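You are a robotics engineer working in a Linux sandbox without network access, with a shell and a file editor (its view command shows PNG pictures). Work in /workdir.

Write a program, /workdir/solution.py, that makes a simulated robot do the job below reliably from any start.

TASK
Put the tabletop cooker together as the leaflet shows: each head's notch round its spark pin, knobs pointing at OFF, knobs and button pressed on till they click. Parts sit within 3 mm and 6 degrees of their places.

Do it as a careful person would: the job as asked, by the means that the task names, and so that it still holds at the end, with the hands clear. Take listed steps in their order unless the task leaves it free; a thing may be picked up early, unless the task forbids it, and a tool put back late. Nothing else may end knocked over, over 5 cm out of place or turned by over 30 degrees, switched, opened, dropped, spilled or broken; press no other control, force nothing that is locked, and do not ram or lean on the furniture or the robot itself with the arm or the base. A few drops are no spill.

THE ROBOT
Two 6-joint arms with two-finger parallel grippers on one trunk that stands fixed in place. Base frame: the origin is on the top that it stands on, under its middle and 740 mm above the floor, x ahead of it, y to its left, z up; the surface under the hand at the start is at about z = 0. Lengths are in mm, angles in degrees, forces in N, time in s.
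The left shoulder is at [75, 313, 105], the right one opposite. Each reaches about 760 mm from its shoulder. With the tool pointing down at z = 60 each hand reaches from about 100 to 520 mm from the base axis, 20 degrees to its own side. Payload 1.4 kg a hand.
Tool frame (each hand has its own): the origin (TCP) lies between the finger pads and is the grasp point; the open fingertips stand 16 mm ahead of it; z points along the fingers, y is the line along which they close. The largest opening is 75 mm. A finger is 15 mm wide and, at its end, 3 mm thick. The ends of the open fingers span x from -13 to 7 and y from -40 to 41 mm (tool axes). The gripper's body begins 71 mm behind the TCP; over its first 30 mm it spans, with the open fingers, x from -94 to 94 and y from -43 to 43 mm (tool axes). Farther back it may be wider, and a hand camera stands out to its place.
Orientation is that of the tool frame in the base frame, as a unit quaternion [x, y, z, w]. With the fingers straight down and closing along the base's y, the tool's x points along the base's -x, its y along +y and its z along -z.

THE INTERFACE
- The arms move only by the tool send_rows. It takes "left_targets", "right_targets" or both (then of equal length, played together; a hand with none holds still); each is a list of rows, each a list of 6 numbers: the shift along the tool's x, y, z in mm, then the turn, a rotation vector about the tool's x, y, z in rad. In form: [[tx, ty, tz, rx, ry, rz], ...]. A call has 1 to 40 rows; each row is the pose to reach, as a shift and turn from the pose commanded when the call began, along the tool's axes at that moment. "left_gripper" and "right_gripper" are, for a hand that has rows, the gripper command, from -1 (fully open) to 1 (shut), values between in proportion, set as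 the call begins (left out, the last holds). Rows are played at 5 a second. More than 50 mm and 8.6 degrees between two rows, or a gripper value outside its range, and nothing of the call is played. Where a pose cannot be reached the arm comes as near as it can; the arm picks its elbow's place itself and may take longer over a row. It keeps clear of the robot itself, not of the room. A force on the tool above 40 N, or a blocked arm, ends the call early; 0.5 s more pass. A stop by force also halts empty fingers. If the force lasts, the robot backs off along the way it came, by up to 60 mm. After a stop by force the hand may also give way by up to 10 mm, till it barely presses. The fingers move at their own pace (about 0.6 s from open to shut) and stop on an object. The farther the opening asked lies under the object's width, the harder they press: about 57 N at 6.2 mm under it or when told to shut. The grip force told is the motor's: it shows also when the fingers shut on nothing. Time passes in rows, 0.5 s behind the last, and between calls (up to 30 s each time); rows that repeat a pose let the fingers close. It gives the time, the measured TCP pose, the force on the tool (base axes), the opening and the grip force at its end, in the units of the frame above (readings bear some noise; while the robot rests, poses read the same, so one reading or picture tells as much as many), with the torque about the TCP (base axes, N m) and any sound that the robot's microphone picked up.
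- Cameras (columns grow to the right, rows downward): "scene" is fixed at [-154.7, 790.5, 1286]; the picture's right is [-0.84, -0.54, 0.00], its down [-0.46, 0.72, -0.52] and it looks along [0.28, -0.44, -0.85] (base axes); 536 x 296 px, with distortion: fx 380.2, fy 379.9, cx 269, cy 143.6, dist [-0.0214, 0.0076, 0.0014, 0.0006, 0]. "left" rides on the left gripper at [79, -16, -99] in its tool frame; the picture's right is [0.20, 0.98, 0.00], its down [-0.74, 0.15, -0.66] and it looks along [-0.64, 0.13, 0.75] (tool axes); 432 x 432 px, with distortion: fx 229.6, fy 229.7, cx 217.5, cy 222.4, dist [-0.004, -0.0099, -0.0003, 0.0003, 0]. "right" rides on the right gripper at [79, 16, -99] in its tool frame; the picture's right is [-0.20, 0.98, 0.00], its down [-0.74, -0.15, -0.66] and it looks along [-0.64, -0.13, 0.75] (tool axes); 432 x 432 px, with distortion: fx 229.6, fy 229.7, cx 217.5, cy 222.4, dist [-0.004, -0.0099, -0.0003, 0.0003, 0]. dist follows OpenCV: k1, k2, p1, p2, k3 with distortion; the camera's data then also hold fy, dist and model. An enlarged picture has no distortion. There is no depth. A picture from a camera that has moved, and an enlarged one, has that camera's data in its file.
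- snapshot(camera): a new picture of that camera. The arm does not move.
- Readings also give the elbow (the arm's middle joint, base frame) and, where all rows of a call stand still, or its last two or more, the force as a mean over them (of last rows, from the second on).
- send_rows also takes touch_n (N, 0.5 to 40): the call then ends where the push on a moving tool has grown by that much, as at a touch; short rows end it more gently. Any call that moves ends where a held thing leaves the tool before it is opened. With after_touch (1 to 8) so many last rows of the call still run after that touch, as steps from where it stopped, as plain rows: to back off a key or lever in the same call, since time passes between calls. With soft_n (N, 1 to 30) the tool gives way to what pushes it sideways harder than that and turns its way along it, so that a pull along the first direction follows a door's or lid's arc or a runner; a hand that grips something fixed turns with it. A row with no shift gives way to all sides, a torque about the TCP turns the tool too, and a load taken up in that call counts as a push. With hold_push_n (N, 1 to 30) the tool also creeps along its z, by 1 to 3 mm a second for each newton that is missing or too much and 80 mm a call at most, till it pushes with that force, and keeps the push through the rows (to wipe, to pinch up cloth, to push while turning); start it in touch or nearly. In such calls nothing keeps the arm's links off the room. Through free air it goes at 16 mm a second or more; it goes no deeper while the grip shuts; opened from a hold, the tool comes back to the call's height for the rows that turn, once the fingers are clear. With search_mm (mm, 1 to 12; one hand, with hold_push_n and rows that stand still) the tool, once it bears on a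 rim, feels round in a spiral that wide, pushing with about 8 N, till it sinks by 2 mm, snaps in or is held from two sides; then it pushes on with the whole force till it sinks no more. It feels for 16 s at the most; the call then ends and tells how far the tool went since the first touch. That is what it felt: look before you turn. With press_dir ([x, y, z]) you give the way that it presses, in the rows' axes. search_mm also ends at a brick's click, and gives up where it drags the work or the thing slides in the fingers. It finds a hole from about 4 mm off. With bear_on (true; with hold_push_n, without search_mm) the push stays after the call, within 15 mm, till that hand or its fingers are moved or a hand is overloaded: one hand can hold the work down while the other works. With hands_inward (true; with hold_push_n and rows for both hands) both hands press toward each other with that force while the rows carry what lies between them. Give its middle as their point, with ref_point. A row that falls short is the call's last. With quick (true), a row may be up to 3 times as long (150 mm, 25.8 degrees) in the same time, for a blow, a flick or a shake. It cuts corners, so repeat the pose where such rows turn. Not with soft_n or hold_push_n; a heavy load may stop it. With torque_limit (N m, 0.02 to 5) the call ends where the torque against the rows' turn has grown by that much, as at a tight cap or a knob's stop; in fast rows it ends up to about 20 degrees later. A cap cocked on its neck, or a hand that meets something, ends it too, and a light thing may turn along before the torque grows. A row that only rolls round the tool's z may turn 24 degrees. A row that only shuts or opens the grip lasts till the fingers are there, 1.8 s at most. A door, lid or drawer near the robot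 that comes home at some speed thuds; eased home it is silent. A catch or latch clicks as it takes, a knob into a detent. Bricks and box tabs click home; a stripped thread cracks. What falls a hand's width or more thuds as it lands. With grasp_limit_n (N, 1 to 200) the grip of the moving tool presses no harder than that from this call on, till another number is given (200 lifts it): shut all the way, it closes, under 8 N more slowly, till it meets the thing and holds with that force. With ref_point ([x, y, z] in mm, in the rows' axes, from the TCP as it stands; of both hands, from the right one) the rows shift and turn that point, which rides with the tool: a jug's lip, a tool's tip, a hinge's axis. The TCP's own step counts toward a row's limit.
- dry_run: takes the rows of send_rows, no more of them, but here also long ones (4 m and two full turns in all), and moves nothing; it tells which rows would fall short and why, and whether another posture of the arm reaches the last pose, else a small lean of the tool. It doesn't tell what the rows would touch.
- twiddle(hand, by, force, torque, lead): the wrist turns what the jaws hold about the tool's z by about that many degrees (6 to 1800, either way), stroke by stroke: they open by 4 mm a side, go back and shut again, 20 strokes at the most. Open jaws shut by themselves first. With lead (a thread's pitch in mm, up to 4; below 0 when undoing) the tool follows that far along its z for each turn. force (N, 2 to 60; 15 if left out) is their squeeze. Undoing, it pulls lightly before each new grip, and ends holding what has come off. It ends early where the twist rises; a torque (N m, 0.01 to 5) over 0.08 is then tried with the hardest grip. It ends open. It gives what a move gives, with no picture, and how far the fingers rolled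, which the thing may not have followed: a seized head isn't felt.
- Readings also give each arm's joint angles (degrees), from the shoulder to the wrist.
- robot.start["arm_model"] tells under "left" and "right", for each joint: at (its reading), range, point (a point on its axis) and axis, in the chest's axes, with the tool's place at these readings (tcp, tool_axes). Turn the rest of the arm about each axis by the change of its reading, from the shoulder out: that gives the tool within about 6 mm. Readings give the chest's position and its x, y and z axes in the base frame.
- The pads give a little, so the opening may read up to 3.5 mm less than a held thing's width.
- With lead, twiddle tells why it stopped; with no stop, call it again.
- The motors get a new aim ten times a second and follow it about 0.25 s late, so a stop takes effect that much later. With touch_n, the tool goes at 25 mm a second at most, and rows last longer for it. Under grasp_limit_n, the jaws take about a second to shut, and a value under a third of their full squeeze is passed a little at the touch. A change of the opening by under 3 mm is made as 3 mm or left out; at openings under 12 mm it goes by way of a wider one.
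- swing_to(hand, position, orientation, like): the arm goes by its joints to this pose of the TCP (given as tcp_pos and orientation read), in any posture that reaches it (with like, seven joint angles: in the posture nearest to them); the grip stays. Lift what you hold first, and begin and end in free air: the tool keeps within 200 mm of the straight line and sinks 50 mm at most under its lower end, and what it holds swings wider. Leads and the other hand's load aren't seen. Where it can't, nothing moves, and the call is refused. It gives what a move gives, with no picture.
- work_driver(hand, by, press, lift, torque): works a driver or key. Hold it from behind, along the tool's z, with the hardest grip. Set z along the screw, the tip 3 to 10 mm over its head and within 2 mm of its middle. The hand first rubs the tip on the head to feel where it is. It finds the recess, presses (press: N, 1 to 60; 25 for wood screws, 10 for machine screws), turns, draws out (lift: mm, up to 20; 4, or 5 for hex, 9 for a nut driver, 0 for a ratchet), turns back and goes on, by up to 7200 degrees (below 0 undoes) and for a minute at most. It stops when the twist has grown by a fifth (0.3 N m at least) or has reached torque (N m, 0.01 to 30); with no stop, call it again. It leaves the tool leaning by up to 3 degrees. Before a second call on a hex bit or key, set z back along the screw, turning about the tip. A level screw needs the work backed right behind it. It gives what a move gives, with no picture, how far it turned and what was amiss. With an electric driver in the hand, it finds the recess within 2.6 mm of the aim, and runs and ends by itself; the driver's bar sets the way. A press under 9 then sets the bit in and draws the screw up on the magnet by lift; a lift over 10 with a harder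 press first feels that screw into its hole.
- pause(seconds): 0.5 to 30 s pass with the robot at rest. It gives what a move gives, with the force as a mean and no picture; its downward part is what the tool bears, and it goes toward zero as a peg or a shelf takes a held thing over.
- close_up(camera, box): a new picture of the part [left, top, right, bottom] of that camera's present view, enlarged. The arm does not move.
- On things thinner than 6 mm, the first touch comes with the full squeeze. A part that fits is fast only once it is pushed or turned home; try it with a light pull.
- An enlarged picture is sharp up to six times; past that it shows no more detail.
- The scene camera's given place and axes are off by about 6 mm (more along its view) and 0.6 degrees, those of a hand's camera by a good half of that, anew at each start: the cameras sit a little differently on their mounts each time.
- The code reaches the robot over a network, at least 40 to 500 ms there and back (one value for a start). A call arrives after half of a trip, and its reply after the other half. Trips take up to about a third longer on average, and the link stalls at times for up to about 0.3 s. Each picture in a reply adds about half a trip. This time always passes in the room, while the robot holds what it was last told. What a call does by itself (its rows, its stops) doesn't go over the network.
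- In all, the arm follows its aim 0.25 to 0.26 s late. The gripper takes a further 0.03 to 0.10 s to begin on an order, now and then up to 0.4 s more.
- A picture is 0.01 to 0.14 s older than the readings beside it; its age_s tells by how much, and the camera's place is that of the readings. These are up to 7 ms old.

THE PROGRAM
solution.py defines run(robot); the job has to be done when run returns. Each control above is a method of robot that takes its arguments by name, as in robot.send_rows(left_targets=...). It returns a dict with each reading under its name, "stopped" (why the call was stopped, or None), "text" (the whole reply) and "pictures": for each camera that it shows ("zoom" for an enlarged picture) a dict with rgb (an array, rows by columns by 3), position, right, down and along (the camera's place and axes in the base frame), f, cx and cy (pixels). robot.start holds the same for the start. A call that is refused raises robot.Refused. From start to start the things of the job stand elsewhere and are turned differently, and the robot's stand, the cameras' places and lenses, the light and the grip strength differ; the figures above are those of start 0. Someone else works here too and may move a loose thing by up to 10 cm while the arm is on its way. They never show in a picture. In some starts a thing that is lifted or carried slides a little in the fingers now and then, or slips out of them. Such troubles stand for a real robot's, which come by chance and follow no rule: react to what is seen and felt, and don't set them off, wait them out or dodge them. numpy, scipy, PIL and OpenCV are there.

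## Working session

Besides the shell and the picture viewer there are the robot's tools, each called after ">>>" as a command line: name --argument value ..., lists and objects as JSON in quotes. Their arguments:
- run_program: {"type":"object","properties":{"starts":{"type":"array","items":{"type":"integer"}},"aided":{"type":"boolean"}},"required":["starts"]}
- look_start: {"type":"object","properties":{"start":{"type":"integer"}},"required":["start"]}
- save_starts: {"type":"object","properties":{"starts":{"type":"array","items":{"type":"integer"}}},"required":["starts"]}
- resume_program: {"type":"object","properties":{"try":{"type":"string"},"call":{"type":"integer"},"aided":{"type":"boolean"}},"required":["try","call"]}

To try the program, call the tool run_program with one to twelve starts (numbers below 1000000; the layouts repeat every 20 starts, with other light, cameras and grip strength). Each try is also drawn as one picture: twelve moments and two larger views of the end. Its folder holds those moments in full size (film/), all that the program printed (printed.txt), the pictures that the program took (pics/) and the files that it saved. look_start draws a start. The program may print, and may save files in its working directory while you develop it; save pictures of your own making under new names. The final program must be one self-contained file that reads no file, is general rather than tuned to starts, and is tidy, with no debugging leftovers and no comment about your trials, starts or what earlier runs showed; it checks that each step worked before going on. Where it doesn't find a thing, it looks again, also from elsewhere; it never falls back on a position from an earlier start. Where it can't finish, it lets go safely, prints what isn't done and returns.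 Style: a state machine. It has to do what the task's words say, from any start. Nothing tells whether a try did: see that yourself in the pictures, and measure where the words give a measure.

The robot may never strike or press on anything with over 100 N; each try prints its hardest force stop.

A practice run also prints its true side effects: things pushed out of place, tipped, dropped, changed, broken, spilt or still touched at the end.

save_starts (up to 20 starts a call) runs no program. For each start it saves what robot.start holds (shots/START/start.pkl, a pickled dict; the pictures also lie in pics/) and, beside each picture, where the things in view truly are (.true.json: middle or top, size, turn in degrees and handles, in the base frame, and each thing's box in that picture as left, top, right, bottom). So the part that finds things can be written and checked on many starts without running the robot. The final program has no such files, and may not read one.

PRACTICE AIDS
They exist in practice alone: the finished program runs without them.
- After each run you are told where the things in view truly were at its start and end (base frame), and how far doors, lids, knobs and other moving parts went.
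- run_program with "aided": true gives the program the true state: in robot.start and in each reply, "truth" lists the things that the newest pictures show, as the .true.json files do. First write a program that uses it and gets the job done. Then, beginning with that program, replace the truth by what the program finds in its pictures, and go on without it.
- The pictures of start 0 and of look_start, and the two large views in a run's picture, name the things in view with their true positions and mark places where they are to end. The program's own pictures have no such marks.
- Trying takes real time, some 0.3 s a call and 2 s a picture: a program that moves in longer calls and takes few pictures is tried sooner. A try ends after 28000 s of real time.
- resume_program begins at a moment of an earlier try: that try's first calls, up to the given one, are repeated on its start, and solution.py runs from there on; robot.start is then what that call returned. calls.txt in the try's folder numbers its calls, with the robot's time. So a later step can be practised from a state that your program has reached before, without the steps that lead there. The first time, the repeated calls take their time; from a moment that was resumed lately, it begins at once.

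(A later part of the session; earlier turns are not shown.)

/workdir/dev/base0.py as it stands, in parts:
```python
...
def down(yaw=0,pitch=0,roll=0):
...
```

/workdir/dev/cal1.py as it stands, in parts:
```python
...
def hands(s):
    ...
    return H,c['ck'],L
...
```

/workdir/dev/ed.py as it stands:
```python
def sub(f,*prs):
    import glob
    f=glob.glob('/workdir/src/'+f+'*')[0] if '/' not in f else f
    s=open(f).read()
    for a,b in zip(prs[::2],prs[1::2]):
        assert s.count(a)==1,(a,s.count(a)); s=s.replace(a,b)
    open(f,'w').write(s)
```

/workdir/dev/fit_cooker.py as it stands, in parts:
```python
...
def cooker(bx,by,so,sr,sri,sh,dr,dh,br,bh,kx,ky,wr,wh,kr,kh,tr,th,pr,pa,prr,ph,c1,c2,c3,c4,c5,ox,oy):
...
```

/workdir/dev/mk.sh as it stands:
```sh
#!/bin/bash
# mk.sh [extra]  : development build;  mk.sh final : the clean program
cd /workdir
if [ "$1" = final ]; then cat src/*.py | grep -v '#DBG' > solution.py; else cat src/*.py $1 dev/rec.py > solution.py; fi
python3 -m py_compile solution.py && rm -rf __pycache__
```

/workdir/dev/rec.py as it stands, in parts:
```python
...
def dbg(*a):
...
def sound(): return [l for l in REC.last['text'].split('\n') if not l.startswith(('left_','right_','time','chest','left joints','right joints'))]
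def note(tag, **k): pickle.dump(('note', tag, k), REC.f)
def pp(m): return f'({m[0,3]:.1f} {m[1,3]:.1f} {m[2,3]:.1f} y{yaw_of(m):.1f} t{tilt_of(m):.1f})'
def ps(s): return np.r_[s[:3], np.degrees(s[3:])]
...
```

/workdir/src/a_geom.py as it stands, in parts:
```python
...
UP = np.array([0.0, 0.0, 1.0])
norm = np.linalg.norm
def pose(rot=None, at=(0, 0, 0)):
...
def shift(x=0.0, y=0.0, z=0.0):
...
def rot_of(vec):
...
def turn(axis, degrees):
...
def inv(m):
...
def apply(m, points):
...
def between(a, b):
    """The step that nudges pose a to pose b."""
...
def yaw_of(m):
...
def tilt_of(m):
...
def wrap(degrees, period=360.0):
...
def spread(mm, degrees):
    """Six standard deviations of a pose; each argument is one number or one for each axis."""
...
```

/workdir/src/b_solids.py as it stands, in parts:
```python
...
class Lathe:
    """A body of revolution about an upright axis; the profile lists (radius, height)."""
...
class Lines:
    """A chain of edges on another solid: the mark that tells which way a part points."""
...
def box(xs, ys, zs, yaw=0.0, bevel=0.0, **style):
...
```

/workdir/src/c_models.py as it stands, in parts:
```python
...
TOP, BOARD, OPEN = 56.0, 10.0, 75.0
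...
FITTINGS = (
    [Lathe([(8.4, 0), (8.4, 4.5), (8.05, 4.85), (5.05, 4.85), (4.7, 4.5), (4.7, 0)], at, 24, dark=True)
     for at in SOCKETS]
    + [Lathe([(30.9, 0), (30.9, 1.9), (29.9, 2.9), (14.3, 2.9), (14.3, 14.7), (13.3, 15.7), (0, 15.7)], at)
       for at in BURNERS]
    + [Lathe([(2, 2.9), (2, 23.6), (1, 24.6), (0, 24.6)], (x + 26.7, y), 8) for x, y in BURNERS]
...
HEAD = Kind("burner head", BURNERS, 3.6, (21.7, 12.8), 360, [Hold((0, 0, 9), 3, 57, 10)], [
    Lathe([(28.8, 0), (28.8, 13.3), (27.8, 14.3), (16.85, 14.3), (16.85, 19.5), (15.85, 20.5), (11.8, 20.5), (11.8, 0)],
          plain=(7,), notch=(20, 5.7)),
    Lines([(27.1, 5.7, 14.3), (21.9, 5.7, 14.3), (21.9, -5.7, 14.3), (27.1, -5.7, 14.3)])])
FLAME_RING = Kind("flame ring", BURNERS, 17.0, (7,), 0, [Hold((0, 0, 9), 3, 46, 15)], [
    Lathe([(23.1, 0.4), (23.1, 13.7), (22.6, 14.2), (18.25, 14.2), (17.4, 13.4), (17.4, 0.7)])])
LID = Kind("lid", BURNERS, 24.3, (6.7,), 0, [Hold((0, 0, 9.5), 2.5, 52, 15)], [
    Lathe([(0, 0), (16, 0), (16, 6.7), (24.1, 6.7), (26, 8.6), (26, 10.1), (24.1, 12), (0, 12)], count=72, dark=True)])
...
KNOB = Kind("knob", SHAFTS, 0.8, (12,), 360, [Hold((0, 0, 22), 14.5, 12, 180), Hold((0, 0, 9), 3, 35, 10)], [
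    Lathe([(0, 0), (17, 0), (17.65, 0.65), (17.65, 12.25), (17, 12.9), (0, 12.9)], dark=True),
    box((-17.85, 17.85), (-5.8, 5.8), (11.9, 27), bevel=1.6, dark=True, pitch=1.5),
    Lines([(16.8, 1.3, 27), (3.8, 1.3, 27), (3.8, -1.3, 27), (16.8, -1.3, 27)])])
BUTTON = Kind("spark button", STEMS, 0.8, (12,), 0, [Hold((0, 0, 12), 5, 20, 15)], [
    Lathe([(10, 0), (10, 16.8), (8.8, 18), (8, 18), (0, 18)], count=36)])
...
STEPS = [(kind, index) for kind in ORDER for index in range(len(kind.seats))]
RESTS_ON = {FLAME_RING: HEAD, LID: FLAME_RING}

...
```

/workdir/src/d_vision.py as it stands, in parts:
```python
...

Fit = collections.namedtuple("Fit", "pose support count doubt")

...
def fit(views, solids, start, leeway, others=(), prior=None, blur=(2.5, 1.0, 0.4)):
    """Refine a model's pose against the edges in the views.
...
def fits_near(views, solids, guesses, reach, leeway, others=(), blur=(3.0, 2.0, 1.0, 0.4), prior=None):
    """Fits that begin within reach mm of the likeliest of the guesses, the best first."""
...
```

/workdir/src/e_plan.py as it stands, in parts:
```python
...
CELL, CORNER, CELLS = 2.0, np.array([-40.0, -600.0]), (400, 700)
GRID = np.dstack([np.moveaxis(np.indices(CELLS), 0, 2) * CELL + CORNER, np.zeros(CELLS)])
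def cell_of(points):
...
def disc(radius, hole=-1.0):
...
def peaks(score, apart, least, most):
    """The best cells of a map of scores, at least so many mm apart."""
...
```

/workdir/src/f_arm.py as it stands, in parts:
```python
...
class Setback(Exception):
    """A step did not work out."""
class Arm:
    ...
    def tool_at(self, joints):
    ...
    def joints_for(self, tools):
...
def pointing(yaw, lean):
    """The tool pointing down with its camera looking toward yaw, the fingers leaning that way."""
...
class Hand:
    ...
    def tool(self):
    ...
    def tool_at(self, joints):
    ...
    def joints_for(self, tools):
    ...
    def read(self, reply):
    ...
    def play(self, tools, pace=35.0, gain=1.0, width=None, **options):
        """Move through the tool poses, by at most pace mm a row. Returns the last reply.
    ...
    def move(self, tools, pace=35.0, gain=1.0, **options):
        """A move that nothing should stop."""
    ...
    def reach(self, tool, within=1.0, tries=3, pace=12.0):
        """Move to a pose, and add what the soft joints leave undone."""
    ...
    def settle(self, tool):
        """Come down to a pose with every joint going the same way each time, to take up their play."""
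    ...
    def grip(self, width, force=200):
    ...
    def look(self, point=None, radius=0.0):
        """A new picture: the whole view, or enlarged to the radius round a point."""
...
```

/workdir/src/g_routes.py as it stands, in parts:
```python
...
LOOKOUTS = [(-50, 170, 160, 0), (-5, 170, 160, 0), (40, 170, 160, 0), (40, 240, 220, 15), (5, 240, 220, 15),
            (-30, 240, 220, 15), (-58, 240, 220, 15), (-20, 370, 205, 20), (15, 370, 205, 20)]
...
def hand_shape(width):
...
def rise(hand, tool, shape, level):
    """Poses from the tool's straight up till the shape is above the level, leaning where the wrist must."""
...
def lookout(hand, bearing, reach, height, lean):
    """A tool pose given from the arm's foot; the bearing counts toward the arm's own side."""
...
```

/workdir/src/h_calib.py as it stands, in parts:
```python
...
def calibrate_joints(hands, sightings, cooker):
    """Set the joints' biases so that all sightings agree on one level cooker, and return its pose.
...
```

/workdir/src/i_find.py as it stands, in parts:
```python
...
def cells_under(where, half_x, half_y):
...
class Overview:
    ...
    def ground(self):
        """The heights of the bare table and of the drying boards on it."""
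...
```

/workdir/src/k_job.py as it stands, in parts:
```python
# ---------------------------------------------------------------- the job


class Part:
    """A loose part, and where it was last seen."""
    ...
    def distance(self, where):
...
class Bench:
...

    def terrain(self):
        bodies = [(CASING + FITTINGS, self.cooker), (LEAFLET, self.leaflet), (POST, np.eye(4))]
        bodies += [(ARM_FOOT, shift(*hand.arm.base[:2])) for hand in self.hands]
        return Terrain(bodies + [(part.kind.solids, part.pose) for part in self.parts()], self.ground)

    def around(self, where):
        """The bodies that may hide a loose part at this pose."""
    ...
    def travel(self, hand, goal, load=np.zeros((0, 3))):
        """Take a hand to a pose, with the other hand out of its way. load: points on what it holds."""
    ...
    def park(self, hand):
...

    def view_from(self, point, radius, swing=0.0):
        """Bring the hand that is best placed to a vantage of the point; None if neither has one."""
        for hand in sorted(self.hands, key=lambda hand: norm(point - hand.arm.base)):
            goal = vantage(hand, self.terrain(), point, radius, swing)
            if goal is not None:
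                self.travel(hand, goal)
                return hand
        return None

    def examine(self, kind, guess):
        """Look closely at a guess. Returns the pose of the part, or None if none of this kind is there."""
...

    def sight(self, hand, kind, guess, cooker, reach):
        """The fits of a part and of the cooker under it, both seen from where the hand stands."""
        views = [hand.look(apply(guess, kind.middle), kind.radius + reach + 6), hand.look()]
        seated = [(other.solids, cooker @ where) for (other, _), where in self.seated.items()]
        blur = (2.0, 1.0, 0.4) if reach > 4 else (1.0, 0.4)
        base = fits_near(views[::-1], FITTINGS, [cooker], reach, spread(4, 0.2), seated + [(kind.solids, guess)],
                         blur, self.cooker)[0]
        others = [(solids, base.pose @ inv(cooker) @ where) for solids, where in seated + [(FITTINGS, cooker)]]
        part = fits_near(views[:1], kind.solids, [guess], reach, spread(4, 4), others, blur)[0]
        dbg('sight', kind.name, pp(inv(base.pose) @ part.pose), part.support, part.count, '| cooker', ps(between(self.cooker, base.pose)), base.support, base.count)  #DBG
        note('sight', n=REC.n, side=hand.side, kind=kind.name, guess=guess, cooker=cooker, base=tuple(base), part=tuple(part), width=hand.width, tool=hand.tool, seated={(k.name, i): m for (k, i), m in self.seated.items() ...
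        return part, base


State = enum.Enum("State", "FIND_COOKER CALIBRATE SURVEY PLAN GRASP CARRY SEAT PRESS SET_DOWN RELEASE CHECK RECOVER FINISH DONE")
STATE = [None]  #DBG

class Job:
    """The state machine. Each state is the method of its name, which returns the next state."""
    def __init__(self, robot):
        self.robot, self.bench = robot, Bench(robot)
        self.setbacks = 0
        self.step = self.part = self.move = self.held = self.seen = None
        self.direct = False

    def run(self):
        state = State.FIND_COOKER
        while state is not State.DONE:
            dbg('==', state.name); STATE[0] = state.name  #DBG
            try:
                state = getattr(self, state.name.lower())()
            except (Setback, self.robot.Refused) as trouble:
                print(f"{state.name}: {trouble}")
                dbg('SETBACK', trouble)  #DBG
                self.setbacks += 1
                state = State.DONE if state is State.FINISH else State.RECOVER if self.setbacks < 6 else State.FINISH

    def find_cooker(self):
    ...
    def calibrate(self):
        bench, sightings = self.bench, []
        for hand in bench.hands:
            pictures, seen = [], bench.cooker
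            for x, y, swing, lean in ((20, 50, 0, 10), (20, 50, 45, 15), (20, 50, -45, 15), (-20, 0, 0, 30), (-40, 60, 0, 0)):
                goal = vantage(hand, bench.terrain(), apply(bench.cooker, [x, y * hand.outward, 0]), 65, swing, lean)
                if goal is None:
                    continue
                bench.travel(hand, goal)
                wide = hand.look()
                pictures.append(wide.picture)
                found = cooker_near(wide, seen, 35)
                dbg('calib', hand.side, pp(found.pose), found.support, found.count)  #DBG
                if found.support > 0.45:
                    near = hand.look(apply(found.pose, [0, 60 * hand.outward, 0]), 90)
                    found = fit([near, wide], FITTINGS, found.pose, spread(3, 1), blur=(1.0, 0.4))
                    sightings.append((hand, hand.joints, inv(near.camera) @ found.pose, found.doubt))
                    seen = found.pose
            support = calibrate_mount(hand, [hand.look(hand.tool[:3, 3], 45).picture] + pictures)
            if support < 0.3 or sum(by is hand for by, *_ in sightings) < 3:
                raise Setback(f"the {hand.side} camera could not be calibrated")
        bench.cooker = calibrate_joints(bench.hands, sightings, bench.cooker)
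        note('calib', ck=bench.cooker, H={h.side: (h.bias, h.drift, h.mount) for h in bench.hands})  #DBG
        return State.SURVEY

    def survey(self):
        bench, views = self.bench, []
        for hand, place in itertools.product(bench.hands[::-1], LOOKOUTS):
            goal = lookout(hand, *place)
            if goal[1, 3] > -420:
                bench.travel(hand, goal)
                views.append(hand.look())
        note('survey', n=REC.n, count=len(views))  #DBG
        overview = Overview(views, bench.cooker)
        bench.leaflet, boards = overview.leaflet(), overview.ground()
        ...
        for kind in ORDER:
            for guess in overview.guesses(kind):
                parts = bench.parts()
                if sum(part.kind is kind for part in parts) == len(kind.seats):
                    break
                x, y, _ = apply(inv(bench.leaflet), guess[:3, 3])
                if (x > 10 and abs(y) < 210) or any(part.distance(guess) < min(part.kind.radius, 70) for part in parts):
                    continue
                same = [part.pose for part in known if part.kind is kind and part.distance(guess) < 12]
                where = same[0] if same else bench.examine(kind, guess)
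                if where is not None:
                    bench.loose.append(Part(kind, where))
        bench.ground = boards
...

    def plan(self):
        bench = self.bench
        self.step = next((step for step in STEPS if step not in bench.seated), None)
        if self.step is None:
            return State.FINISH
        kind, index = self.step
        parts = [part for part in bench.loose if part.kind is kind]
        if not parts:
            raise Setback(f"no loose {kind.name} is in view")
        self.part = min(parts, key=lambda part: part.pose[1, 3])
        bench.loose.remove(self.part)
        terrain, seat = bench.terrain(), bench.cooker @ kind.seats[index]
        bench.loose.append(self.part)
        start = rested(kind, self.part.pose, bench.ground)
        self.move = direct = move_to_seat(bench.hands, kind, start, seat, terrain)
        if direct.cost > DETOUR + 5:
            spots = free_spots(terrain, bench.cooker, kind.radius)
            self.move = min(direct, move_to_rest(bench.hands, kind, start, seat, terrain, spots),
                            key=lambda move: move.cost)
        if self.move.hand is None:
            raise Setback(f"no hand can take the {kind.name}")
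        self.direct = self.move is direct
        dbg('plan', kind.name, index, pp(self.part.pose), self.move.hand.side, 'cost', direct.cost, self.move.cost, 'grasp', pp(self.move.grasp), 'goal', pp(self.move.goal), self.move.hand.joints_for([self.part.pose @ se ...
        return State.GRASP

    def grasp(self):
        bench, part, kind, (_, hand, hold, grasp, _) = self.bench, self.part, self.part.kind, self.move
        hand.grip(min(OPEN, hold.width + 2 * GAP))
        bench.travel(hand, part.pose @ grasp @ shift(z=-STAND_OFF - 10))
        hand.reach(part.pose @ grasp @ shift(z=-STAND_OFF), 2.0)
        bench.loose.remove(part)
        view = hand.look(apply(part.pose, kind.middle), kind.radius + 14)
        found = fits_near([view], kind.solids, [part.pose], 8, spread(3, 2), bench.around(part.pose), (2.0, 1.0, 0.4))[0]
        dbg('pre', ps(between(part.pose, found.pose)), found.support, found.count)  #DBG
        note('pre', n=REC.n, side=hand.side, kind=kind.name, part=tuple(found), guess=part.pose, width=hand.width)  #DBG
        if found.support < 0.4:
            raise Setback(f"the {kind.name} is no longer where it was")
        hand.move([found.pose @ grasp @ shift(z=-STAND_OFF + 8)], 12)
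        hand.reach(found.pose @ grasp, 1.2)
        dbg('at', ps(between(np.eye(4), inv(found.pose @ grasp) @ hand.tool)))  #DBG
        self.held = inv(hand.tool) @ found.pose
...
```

View /workdir/dev/m.png

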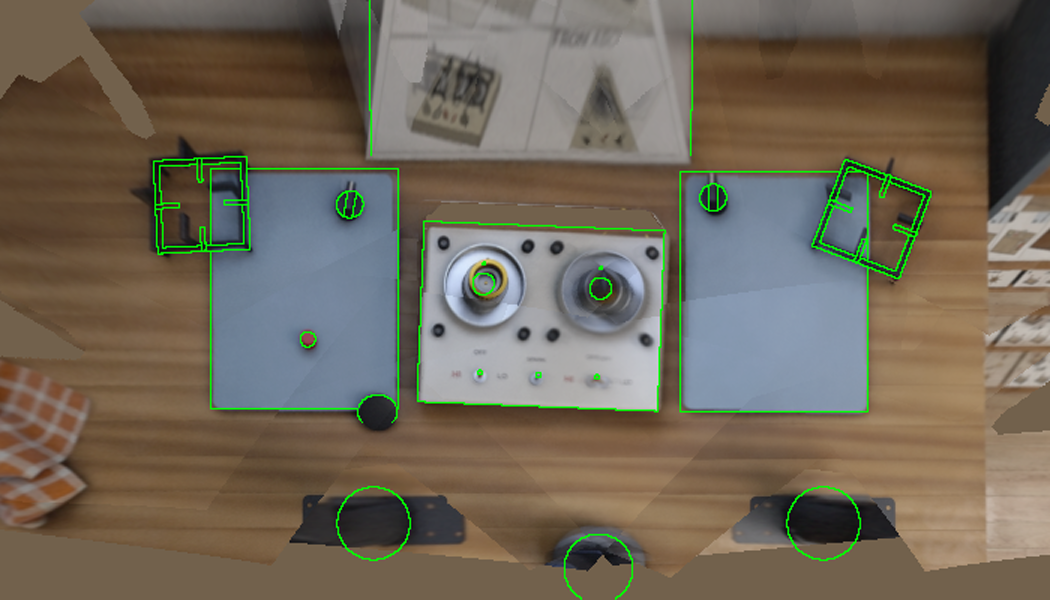

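```bash
cd /workdir/dev && python3 - <<'E'
from ed import sub
sub('c_','''# part's width there, and the step in which the hold may be turned round the part.
Hold = collections.namedtuple("Hold", "point tips width step")''','''# part's width there, and the yaws by which the hold may be turned round the part.
Hold = collections.namedtuple("Hold", "point tips width yaws", defaults=[range(0, 360, 15)])''',
'''of the heights over its seat that entries lists.''','''of the heights over its seat that entries lists. Spare holds serve to shift it, not to seat it.''',
'period, holds, solids):','period, holds, solids, spare_holds=()):',
'''        self.middle = UP * self.height / 2''','''        self.middle, self.spare_holds = UP * self.height / 2, list(spare_holds)''',
'4.5, 2, 15)','4.5, 2.5)','3, 57, 10)','3, 56, range(0, 360, 10))','3, 46, 15)','3, 45)','2.5, 52, 15)','2.5, 52)','31, 6, 90)','31, 6, (0, 90, 180, 270))',
'BURNERS, 24.3, (6.7,)','BURNERS, 24.9, (6.7,)','[(0, 0), (16, 0), (16, 6.7), (24.1, 6.7), (26, 8.6), (26, 10.1), (24.1, 12), (0, 12)]','[(0, 0), (16, 0), (16, 6.7), (24, 6.7), (25.85, 8.6), (25.85, 10.1), (24, 12), (0, 12)]',
'BURNERS, 0.0, (4.9,)','BURNERS, -0.8, (5.7,)',
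'''SHAFTS, 0.8, (12,), 360, [Hold((0, 0, 22), 14.5, 12, 180), Hold((0, 0, 9), 3, 35, 10)], [
    Lathe([(0, 0), (17, 0), (17.65, 0.65), (17.65, 12.25), (17, 12.9), (0, 12.9)], dark=True),
    box((-17.85, 17.85), (-5.8, 5.8), (11.9, 27), bevel=1.6, dark=True, pitch=1.5),
    Lines([(16.8, 1.3, 27), (3.8, 1.3, 27), (3.8, -1.3, 27), (16.8, -1.3, 27)])])''',
'''SHAFTS, 1.5, (11.5,), 360, [Hold((0, 0, 22), 14.5, 11.5, (0, 180))], [
    Lathe([(0, 0), (17.2, 0), (17.9, 0.7), (17.9, 12.4), (17.2, 13.1), (0, 13.1)], dark=True),
    box((-18.1, 18.1), (-5.9, 5.9), (12, 27.3), bevel=1.6, dark=True, pitch=1.5),
    Lines([(17, 1.3, 27.3), (3.9, 1.3, 27.3), (3.9, -1.3, 27.3), (17, -1.3, 27.3)])],
    [Hold((0, 0, 19), 10, 35, (90, 270)), Hold((0, 0, 9), 2.5, 35)])''',
'STEMS, 0.8, (12,), 0, [Hold((0, 0, 12), 5, 20, 15)]','STEMS, 0.8, (12,), 0, [Hold((0, 0, 12), 5, 20)]')
sub('f_','''        self.width = reply[f"{self.side}_gripper_width"]
''','''        self.width, self.force = reply[f"{self.side}_gripper_width"], np.array(reply[f"{self.side}_contact_force"])
        self.clicked |= any(sound in str(reply.get("heard")) for sound in ("snap", "click"))
''','''self.bias, self.drift = np.zeros(6), np.eye(4)''','''self.bias, self.drift, self.clicked = np.zeros(6), np.eye(4), False''',
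'''    def grip(self, width, force=200):
        return self.play([self.tool_at(self.aim)], gain=0, width=width, grasp_limit_n=force)''','''    def grip(self, width):
        self.play([self.tool_at(self.aim)], gain=0, width=width)''')
sub('g_','''    for level in range(20, 220, 8):''','''    for level in range(20 if norm(between(hand.tool, goal)[:2]) < 40 else 68, 220, 8):''')
E
cat > ../src/j_moves.py <<'E'
# ---------------------------------------------------------------- choosing how to move a part

GAP, STAND_OFF, DETOUR = 7.0, 32.0, 6.0

# A way to take a part to a goal: grasp is the tool's pose in the part's frame.
Move = collections.namedtuple("Move", "cost hand hold grasp goal")
NO_MOVE = Move(np.inf, None, None, None, None)


def opening(hold):
    return min(OPEN, hold.width + 2 * GAP)


@functools.lru_cache(maxsize=None)
def grasps(hold):
    """Tool poses in the part's frame, and a cost for each."""
    tools, costs = [], []
    for yaw, lean in itertools.product(hold.yaws, range(-60, 66, 5)):
        depth = hold.point[2] - hold.tips
        past = min(depth, (depth - 5.4 * abs(np.sin(np.radians(lean)))) / np.cos(np.radians(lean)))
        tools.append(turn("z", yaw) @ shift(*hold.point) @ pointing(0, lean) @ shift(z=past - 16))
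        costs.append(abs(lean - 2) / 15 + max(0, lean - 20, -10 - lean) / 4 + hold.width / 15)
    return np.array(tools), np.array(costs)


def strain(hand, hold, tools, terrain, lift):
    """How awkward it is to stand at each tool pose and to rise from it; infinite where it can't be done."""
    slack = np.min([hand.slack(m) for m in (tools, shift(z=lift) @ tools, tools @ shift(z=-STAND_OFF))], axis=0)
    cost, able = np.full(slack.shape, np.inf), slack > 0
    if able.any():
        tight, wide = (terrain.room(tools[able], hand_shape(opening(hold)), margin) for margin in (2, 8))
        _, _, elbow, _, sway, roll = hand.joints_for(tools[able]).T
        cost[able] = (abs(sway) / 20 + (roll / 70) ** 2 + np.maximum(0, 35 - elbow) / 10 + np.maximum(0, 5 - slack[able]) / 2
                      + np.clip(-wide, 0, 3) + np.where(tight > -4, 3 * np.maximum(0, -tight), np.inf))
    return cost


def tipped(kind, grasp):
    """The pose in which a part is let go on a level spot: tipped, if the hand can't lean enough to level it."""
    lean = np.degrees(np.arctan2(-grasp[2, 0], -grasp[2, 2]))
    where = pose(rot_of(grasp[:3, 1] * np.radians(lean - np.clip(lean, -25, 35))))
    return shift(z=-apply(where, kind.skin)[:, 2].min()) @ where


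def best_move(hands, kind, start, goals, terrain, onward=None):
    """The easiest move from the start to one of the goals: seats, or places of rest with their onward costs."""
    best, goals, resting = NO_MOVE, np.array(goals), onward is not None
    holds, lift, onward = (kind.holds + kind.spare_holds, 25, onward) if resting else (kind.holds, kind.entries[0] + 20, 0)
    for hand, hold in itertools.product(hands, holds):
        tools, cost = grasps(hold)
        cost = cost + strain(hand, hold, start @ tools, terrain, 20)
        for i in np.argsort(cost):
            if cost[i] + np.min(onward) >= best.cost:
                break
            tip = tipped(kind, tools[i]) if resting else np.eye(4)
            total = cost[i] + onward + tip[2, 3] / 3 + strain(hand, hold, goals @ tip @ tools[i], terrain, lift)
            if total.min() < best.cost:
                best = Move(total.min(), hand, hold, tools[i], goals[total.argmin()] @ tip)
    return best


def move_to_seat(hands, kind, start, seat, terrain):
    return best_move(hands, kind, start, [seat @ turn("z", yaw) for yaw in range(0, 360, kind.period or 15)], terrain)


def move_to_rest(hands, kind, start, seat, terrain, spots):
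    """The move to one of the free spots from which the part is then most easily seated."""
    @functools.lru_cache(maxsize=None)
    def onward(spot, yaw):
        cost = move_to_seat(hands, kind, spots[spot] @ turn("z", yaw), seat, terrain).cost
        return DETOUR + min(cost, 40 + norm(between(spots[spot], seat)[:2]) / 50)

    choices = list(itertools.product(range(len(spots)), range(0, 360, 30)))
    if not choices:
        return NO_MOVE
    return best_move(hands, kind, start, [spots[spot] @ turn("z", yaw) for spot, yaw in choices], terrain,
                     np.array([onward(spot, yaw % (kind.period or 30)) for spot, yaw in choices]))


def move_aside(move, kind, grasp, terrain, spots):
    """The move that puts a part down on a free spot as it is held now."""
    goals = np.array([spot @ turn("z", yaw) @ tipped(kind, grasp) for spot in spots for yaw in range(0, 360, 15)])
    cost = strain(move.hand, move.hold, goals.reshape(-1, 4, 4) @ grasp, terrain, 25)
    if not np.isfinite(cost).any():
        raise Setback(f"no free spot for the {kind.name}")
    cost += norm(goals[:, :2, 3] - move.hand.tool[:2, 3], axis=1) / 100
    return move._replace(grasp=grasp, goal=goals[cost.argmin()])


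def rested(kind, where, ground):
    """The pose of a part that was seen a little too low, raised to the ground."""
    points = apply(where, kind.skin)
    sunk = (cv2.erode(ground, disc(8))[cell_of(points)] - points[:, 2]).max()
    return shift(z=np.clip(sunk, 0, 7)) @ where


def free_spots(terrain, cooker, radius):
    """Level places with room for a part: on the boards, and on the table before the cooker."""
    spots = []
    for level, area in ((BOARD, True), (0.0, cells_under(cooker @ shift(-190), 70, 160) & (GRID[..., 0] > 90))):
        room = cv2.distanceTransform(np.uint8((terrain.heights == level) & area), cv2.DIST_L2, 5) * CELL
        spots += [shift(*GRID[cell] + UP * level) for cell in peaks(room, 55, radius + 10, 14)]
    return spots


E
python3 - <<'E'
s=open('/workdir/src/k_job.py').read()
a=s.index('State = enum.Enum'); bench=s[:a]; job=s[a:]
bench=bench[:bench.index('    def sight(')].replace('the job','what is where')+'''    def sight(self, hand, kind, guesses, cooker, leeway):
        """The fits of a part and of the cooker under it, both seen from where the hand stands.

        The first guess of the part's pose is the likeliest.
        """
        guess = guesses[0]
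        near, wide = hand.look(apply(guess, kind.middle), kind.radius + 13), hand.look()
        seated = [(other.solids, cooker @ where) for (other, _), where in self.seated.items()]
        base = fits_near([wide, near], FITTINGS, [cooker], 8, spread(4, 0.2), seated + [(kind.solids, guess)],
                         SHARP, self.cooker)[0]
        others = [(solids, base.pose @ inv(cooker) @ where) for solids, where in seated + [(FITTINGS, cooker)]]
        part = fit([near], kind.solids, guess, leeway, others, blur=SHARP)
        rival = fits_near([near], kind.solids, guesses, 10, leeway, others, SHARP)[0]
        if rival.support > part.support + 0.05:
            dbg('   rival', part.support, rival.support, ps(between(part.pose, rival.pose)))  #DBG
            part = fit([near], kind.solids, rival.pose, leeway, others, blur=SHARP)
        dbg('sight', kind.name, pp(inv(base.pose) @ part.pose), part.support, part.count, '| cooker', ps(between(self.cooker, base.pose)), base.support, base.count)  #DBG
        note('sight', n=REC.n, side=hand.side, kind=kind.name, guess=guess, cooker=cooker, base=tuple(base), part=tuple(part), width=hand.width, tool=hand.tool, seated={(k.name, i): m for (k, i), m in self.seated.items()}, state=STATE[0])  #DBG
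        return part, base


'''
open('/workdir/src/k_bench.py','w').write(bench)
job=job[:job.index('    def plan(self)')]+'''    def plan(self):
        """Choose the next part of the leaflet, and the move that seats it or brings it to a better place."""
        bench = self.bench
        self.step = next((step for step in STEPS if step not in bench.seated), None)
        if self.step is None:
            return State.FINISH
        kind, index = self.step
        parts = [part for part in bench.loose if part.kind is kind]
        if not parts or (bench.lacking(kind) and self.setbacks[self.step] < 3):
            raise Setback(f"a {kind.name} is not in view")
        self.moves[self.step] += 1
        if self.moves[self.step] > 2 * PATIENCE:
            return State.FINISH
        self.part = min(parts, key=lambda part: part.pose[1, 3])
        terrain, seat = bench.terrain(but=self.part), bench.cooker @ kind.seats[index]
        start = rested(kind, self.part.pose, bench.ground)
        self.move = direct = move_to_seat(bench.hands, kind, start, seat, terrain)
        if direct.cost > DETOUR + 5:
            detour = move_to_rest(bench.hands, kind, start, seat, terrain, free_spots(terrain, bench.cooker, kind.radius))
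            self.move = min(direct, detour, key=lambda move: move.cost)
        if self.move.hand is None:
            bench.loose.remove(self.part)
            raise Setback(f"no hand can take the {kind.name}")
        self.seating = self.move is direct
        dbg('plan', kind.name, index, pp(self.part.pose), self.move.hand.side, 'cost', direct.cost, self.move.cost, 'hold', self.move.hold.point, 'lean', round(np.degrees(np.arctan2(-self.move.grasp[2, 0], -self.move.grasp[2, 2]))), 'goal', pp(self.move.goal), self.move.hand.joints_for([self.part.pose @ self.move.grasp, self.move.goal @ self.move.grasp]).round().astype(int).tolist())  #DBG
        return State.GRASP

    def grasp(self):
        """Look at the part once more from just above it, take it and lift it."""
        bench, part, kind, (_, hand, hold, grasp, _) = self.bench, self.part, self.part.kind, self.move
        hand.grip(opening(hold))
        bench.travel(hand, part.pose @ grasp @ shift(z=-STAND_OFF - 10))
        hand.reach(part.pose @ grasp @ shift(z=-STAND_OFF), 2.0)
        bench.loose.remove(part)
        view = hand.look(apply(part.pose, kind.middle), kind.radius + 14)
        found = fits_near([view], kind.solids, [part.pose], 9, spread(3, (2, 2, 1)), bench.around(part.pose), SHARP)[0]
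        dbg('pre', ps(between(part.pose, found.pose)), found.support, found.count)  #DBG
        note('pre', n=REC.n, side=hand.side, kind=kind.name, part=tuple(found), guess=part.pose, width=hand.width)  #DBG
        if found.support < 0.5 - 0.04 * self.setbacks[self.step]:
            raise Setback(f"the {kind.name} is no longer where it was")
        hand.move([found.pose @ grasp @ shift(z=-STAND_OFF + 8)], 12)
        hand.reach(found.pose @ grasp, 1.2)
        dbg('at', ps(between(np.eye(4), inv(found.pose @ grasp) @ hand.tool)), hand.force)  #DBG
        held = inv(hand.tool) @ found.pose
        hand.grip(0)
        dbg('width', hand.width, REC.last[hand.side + '_grasp_force'])  #DBG
        if not max(0.8, hold.width - 6) < hand.width < hold.width + 4:
            raise Setback(f"the fingers missed the {kind.name}")
        self.held, hand.clicked = shift(y=inv(grasp)[1, 3] - held[1, 3]) @ held, False
        hand.move([shift(z=20) @ hand.tool], 10, 0.5)
        return State.CARRY

    def carry(self):
        kind, hand = self.part.kind, self.move.hand
        above = shift(z=14 + (kind.entries[0] if self.seating else 0))
        self.bench.travel(hand, above @ self.move.goal @ inv(self.held), apply(self.held, kind.skin))
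        self.seen = self.bench.cooker
        return State.ALIGN if self.seating else State.SET_DOWN

    def aim(self):
        """Look at the held part over the cooker, and set home, the tool pose that seats it.

        Returns by how many mm the part would miss if it went straight down.
        """
        (kind, index), hand = self.step, self.move.hand
        if hand.width < 0.8:
            raise Setback(f"the {kind.name} has left the fingers")
        guesses = [hand.tool @ shift(z=10) @ turn("y", angle) @ shift(z=-10) @ self.held for angle in (0, -7, 7, -16, 16)]
        part, base = self.bench.sight(hand, kind, guesses, self.seen, spread(3, (3, 3, 1.5)))
        if part.support < 0.35 or base.support < 0.35:
            raise Setback(f"the {kind.name} and its seat are not both in view")
        old = self.held  #DBG
        self.held, self.seen = inv(hand.tool) @ part.pose, base.pose
        seat, yaw = kind.seats[index].copy(), yaw_of(inv(base.pose) @ part.pose)
        if kind in RESTS_ON:
            seat[:2, 3] = (seat + self.bench.seated[RESTS_ON[kind], index])[:2, 3] / 2
        target = base.pose @ seat @ turn("z", yaw - wrap(yaw, kind.period) if kind.period else yaw)
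        self.home, way = target @ inv(self.held), between(part.pose, target)
        dbg('   held', ps(between(old, self.held)), 'way', ps(way), hand.width)  #DBG
        if hand.slack([self.home, shift(z=kind.entries[0] + 3) @ self.home]).min() < -3:
            raise Setback(f"the {kind.name} has turned in the fingers")
        return norm(way[:2]) + norm(way[3:]) * kind.radius / 2

    def align(self):
        """Centre the part just above each pin or rim that it has to pass."""
        kind, hand = self.part.kind, self.move.hand
        self.aim()
        for entry in kind.entries:
            for tries in range(10):
                if entry == kind.entries[0]:
                    hand.settle(shift(z=entry + 4) @ self.home)
                else:
                    hand.move([shift(z=entry + z) @ self.home for z in (9, 4, 2.5)], 5, 0.6)
                if self.aim() < (0.8 if entry == kind.entries[-1] else 1.4) + 0.15 * tries:
                    break
            else:
                raise Setback(f"the {kind.name} does not come over its seat")
        return State.SEAT

    def seat(self):
        """Lower the part with a light push, and rub it round a little if it stands on a rim."""
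        kind, hand = self.part.kind, self.move.hand
        allowed = 6.0 if kind in PUSH_FITS else 1.4
        hand.move([shift(z=-6) @ self.home], 3, 0.6)
        for radius in (3, 5, None):
            dbg('lowered', ps(between(self.home, hand.tool)), hand.force, sound())  #DBG
            if hand.tool[2, 3] - self.home[2, 3] < allowed:
                STATE[0] = 'LOW'; keep = self.home, self.held, self.seen; self.aim(); self.home, self.held, self.seen = keep  #DBG
                return State.PRESS if kind in PUSH_FITS else State.RELEASE
            if radius:
                rub = [shift(*radius * turn("z", way)[:2, 0], -5) @ self.home for way in range(0, 390, 30)]
                hand.move(rub + [shift(z=-7) @ self.home], 3, 0)
        self.misses += 1
        if self.misses % 3 == 0:
            raise Setback(f"the {kind.name} does not go down")
        hand.move([shift(z=kind.entries[0] + 8) @ self.home], 6, 0)
        return State.ALIGN

    def press(self):
        """Push harder step by step till the part clicks."""
        hand = self.move.hand
        for depth in range(12, 90, 5):
            if hand.clicked or norm(hand.force) > 33:
                break
            hand.move([shift(z=-depth) @ self.home], 3, 0)
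            dbg('pressed', depth, ps(between(self.home, hand.tool)), hand.force, sound())  #DBG
        hand.move([shift(z=-3) @ self.home], 8, 0)
        dbg('eased', ps(between(self.home, hand.tool)), hand.force, sound())  #DBG
        if not hand.clicked:
            raise Setback(f"the {self.part.kind.name} does not click")
        return State.RELEASE

    def set_down(self):
        hand = self.move.hand
        self.home = self.move.goal @ inv(self.held)
        hand.reach(shift(z=9) @ self.home, 1.5)
        for depth in (5, 10, 15, 20):
            hand.move([shift(z=-depth) @ self.home], 4, 0)
            dbg('down', depth, ps(between(self.home, hand.tool)), hand.force)  #DBG
            if hand.tool[2, 3] > self.home[2, 3] - depth + 4:
                return State.RELEASE
        raise Setback(f"the {self.part.kind.name} meets no ground")

    def let_go(self):
        """Take the push off, open the fingers and draw them back."""
        hand = self.move.hand
        hand.play([hand.tool], gain=0)
        hand.grip(max(opening(self.move.hold), hand.width))
        self.held = None
        hand.reach(hand.tool @ shift(z=-STAND_OFF), 5.0)

    def release(self):
        self.let_go()
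        if self.seating:
            return State.CHECK
        kind, goal = self.part.kind, self.move.goal
        where = self.bench.examine(kind, shift(*goal[:2, 3], BOARD) @ turn("z", yaw_of(goal)))
        if where is None:
            raise Setback(f"the {kind.name} is not where it was put down")
        self.bench.loose.append(Part(kind, where))
        return State.PLAN

    def check(self):
        """See from above whether the part sits in its place. If it doesn't, it counts as loose again."""
        bench, (kind, index) = self.bench, self.step
        seat = bench.cooker @ kind.seats[index]
        bench.loose.append(Part(kind, seat))
        hand = bench.view_from(apply(seat, kind.middle), kind.radius, hands=[self.move.hand]) or self.move.hand
        bench.loose.pop()
        guesses = [seat @ turn("z", yaw) for yaw in ((0, -7, 7) if kind.period == 360 else (0,))]
        part, base = bench.sight(hand, kind, guesses, bench.cooker, spread(4, 3))
        if part.support < 0.45 or base.support < 0.35:
            raise Setback(f"the {kind.name} is not seen on its seat")
        where = inv(base.pose) @ part.pose
        off = between(kind.seats[index], where)
        dbg('CHECK', kind.name, index, ps(off), part.support)  #DBG
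        if norm(off[:2]) < 2.2 and abs(off[2]) < 2.6 and tilt_of(where) < 3.5 and (not kind.period or abs(yaw_of(where)) < 3.5):
            bench.seated[self.step] = where
        else:
            print(f"The {kind.name} does not sit right.")
            bench.loose.append(Part(kind, bench.cooker @ where))
        return State.PLAN

    def recover(self):
        """Put down what is still held; with empty hands, look over the table anew."""
        bench = self.bench
        if not self.calibrated:
            return State.FIND_COOKER
        if self.held is not None and self.move.hand.width > 0.8:
            kind, terrain = self.part.kind, bench.terrain()
            self.move = move_aside(self.move, kind, inv(self.held), terrain, free_spots(terrain, bench.cooker, kind.radius))
            self.seating = False
            return State.CARRY
        self.held = None
        for hand in bench.hands:
            bench.withdraw(hand)
        return State.SURVEY

    def finish(self):
        missing = [kind.name for kind, index in STEPS if (kind, index) not in self.bench.seated]
        print("Not fitted: " + ", ".join(missing) if missing else "The cooker is put together.")
        if self.held is not None:
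            self.move.hand.play([shift(z=-self.move.hand.tool[2, 3]) @ self.move.hand.tool], 4, touch_n=8)
            self.let_go()
        if self.calibrated:
            for hand in self.bench.hands:
                self.bench.park(hand)
        return State.DONE


def run(robot):
    Job(robot).run()
'''
open('/workdir/src/l_job.py','w').write('# ---------------------------------------------------------------- the job\n\n'+job)
import os; os.remove('/workdir/src/k_job.py')
from ed import sub
sub('l_','CARRY SEAT PRESS','CARRY ALIGN SEAT PRESS','STATE = [None]  #DBG','PATIENCE = 7\nSTATE = [None]  #DBG',
'''        self.setbacks = 0
        self.step = self.part = self.move = self.held = self.seen = None
        self.direct = False
''','''        self.setbacks, self.moves = collections.Counter(), collections.Counter()
        self.surveys = self.misses = 0
        self.step = self.part = self.move = self.held = self.seen = self.home = None
        self.calibrated = self.seating = False
''','''                self.setbacks += 1
                state = State.DONE if state is State.FINISH else State.RECOVER if self.setbacks < 6 else State.FINISH
''','''                self.setbacks[self.step] += 1
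                if state is State.FINISH:
                    state = State.DONE
                else:
                    state = State.RECOVER if self.setbacks[self.step] < PATIENCE else State.FINISH
''','''        bench.cooker = calibrate_joints(bench.hands, sightings, bench.cooker)
''','''        bench.cooker, self.calibrated = calibrate_joints(bench.hands, sightings, bench.cooker), True
''','''        for hand, place in itertools.product(bench.hands[::-1], LOOKOUTS):
            goal = lookout(hand, *place)
''','''        aside, self.surveys = (0, 9, -9)[self.surveys % 3], self.surveys + 1
        for hand, (bearing, *place) in itertools.product(bench.hands[::-1], LOOKOUTS):
            goal = lookout(hand, bearing + aside, *place)
''','''                parts = bench.parts()
                if sum(part.kind is kind for part in parts) == len(kind.seats):
''','''                if not bench.lacking(kind):
''','for part in parts):\n                    continue','for part in bench.loose):\n                    continue',
'''                if where is not None:
                    bench.loose.append''','''                if where is not None and not any(part.kind is kind and part.distance(where) < 10 for part in bench.parts()):
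                    bench.loose.append''')
sub('k_','''    def terrain(self):''','''    def lacking(self, kind):
        return sum(part.kind is kind for part in self.parts()) < len(kind.seats)

    def terrain(self, but=None):''','for part in self.parts()], self.ground)','for part in self.parts() if part is not but], self.ground)',
'''    def view_from(self, point, radius, swing=0.0):''','''    def withdraw(self, hand):
        """Open an empty hand and raise it over all that may lie about."""
        hand.grip(min(OPEN, hand.width + 2 * GAP))
        hand.move(rise(hand, hand.tool, hand_shape(OPEN), 130) or [hand.tool @ shift(z=-STAND_OFF)], 20)
        hand.grip(OPEN)

    def view_from(self, point, radius, swing=0.0, hands=None):''','for hand in sorted(self.hands, key','for hand in sorted(hands or self.hands, key',
'''                self.travel(hand, goal)
                return hand''','''                self.travel(hand, goal)
                if hand.width < OPEN - 3:
                    hand.grip(OPEN)
                return hand''')
sub('d_','Fit = collections','SHARP = (2.0, 1.0, 0.4)\nFit = collections')
sub('c_','RESTS_ON = {FLAME_RING: HEAD, LID: FLAME_RING}','RESTS_ON, PUSH_FITS = {FLAME_RING: HEAD, LID: FLAME_RING}, (KNOB, BUTTON)')
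E
./mk.sh
```

```text
(no output)
```

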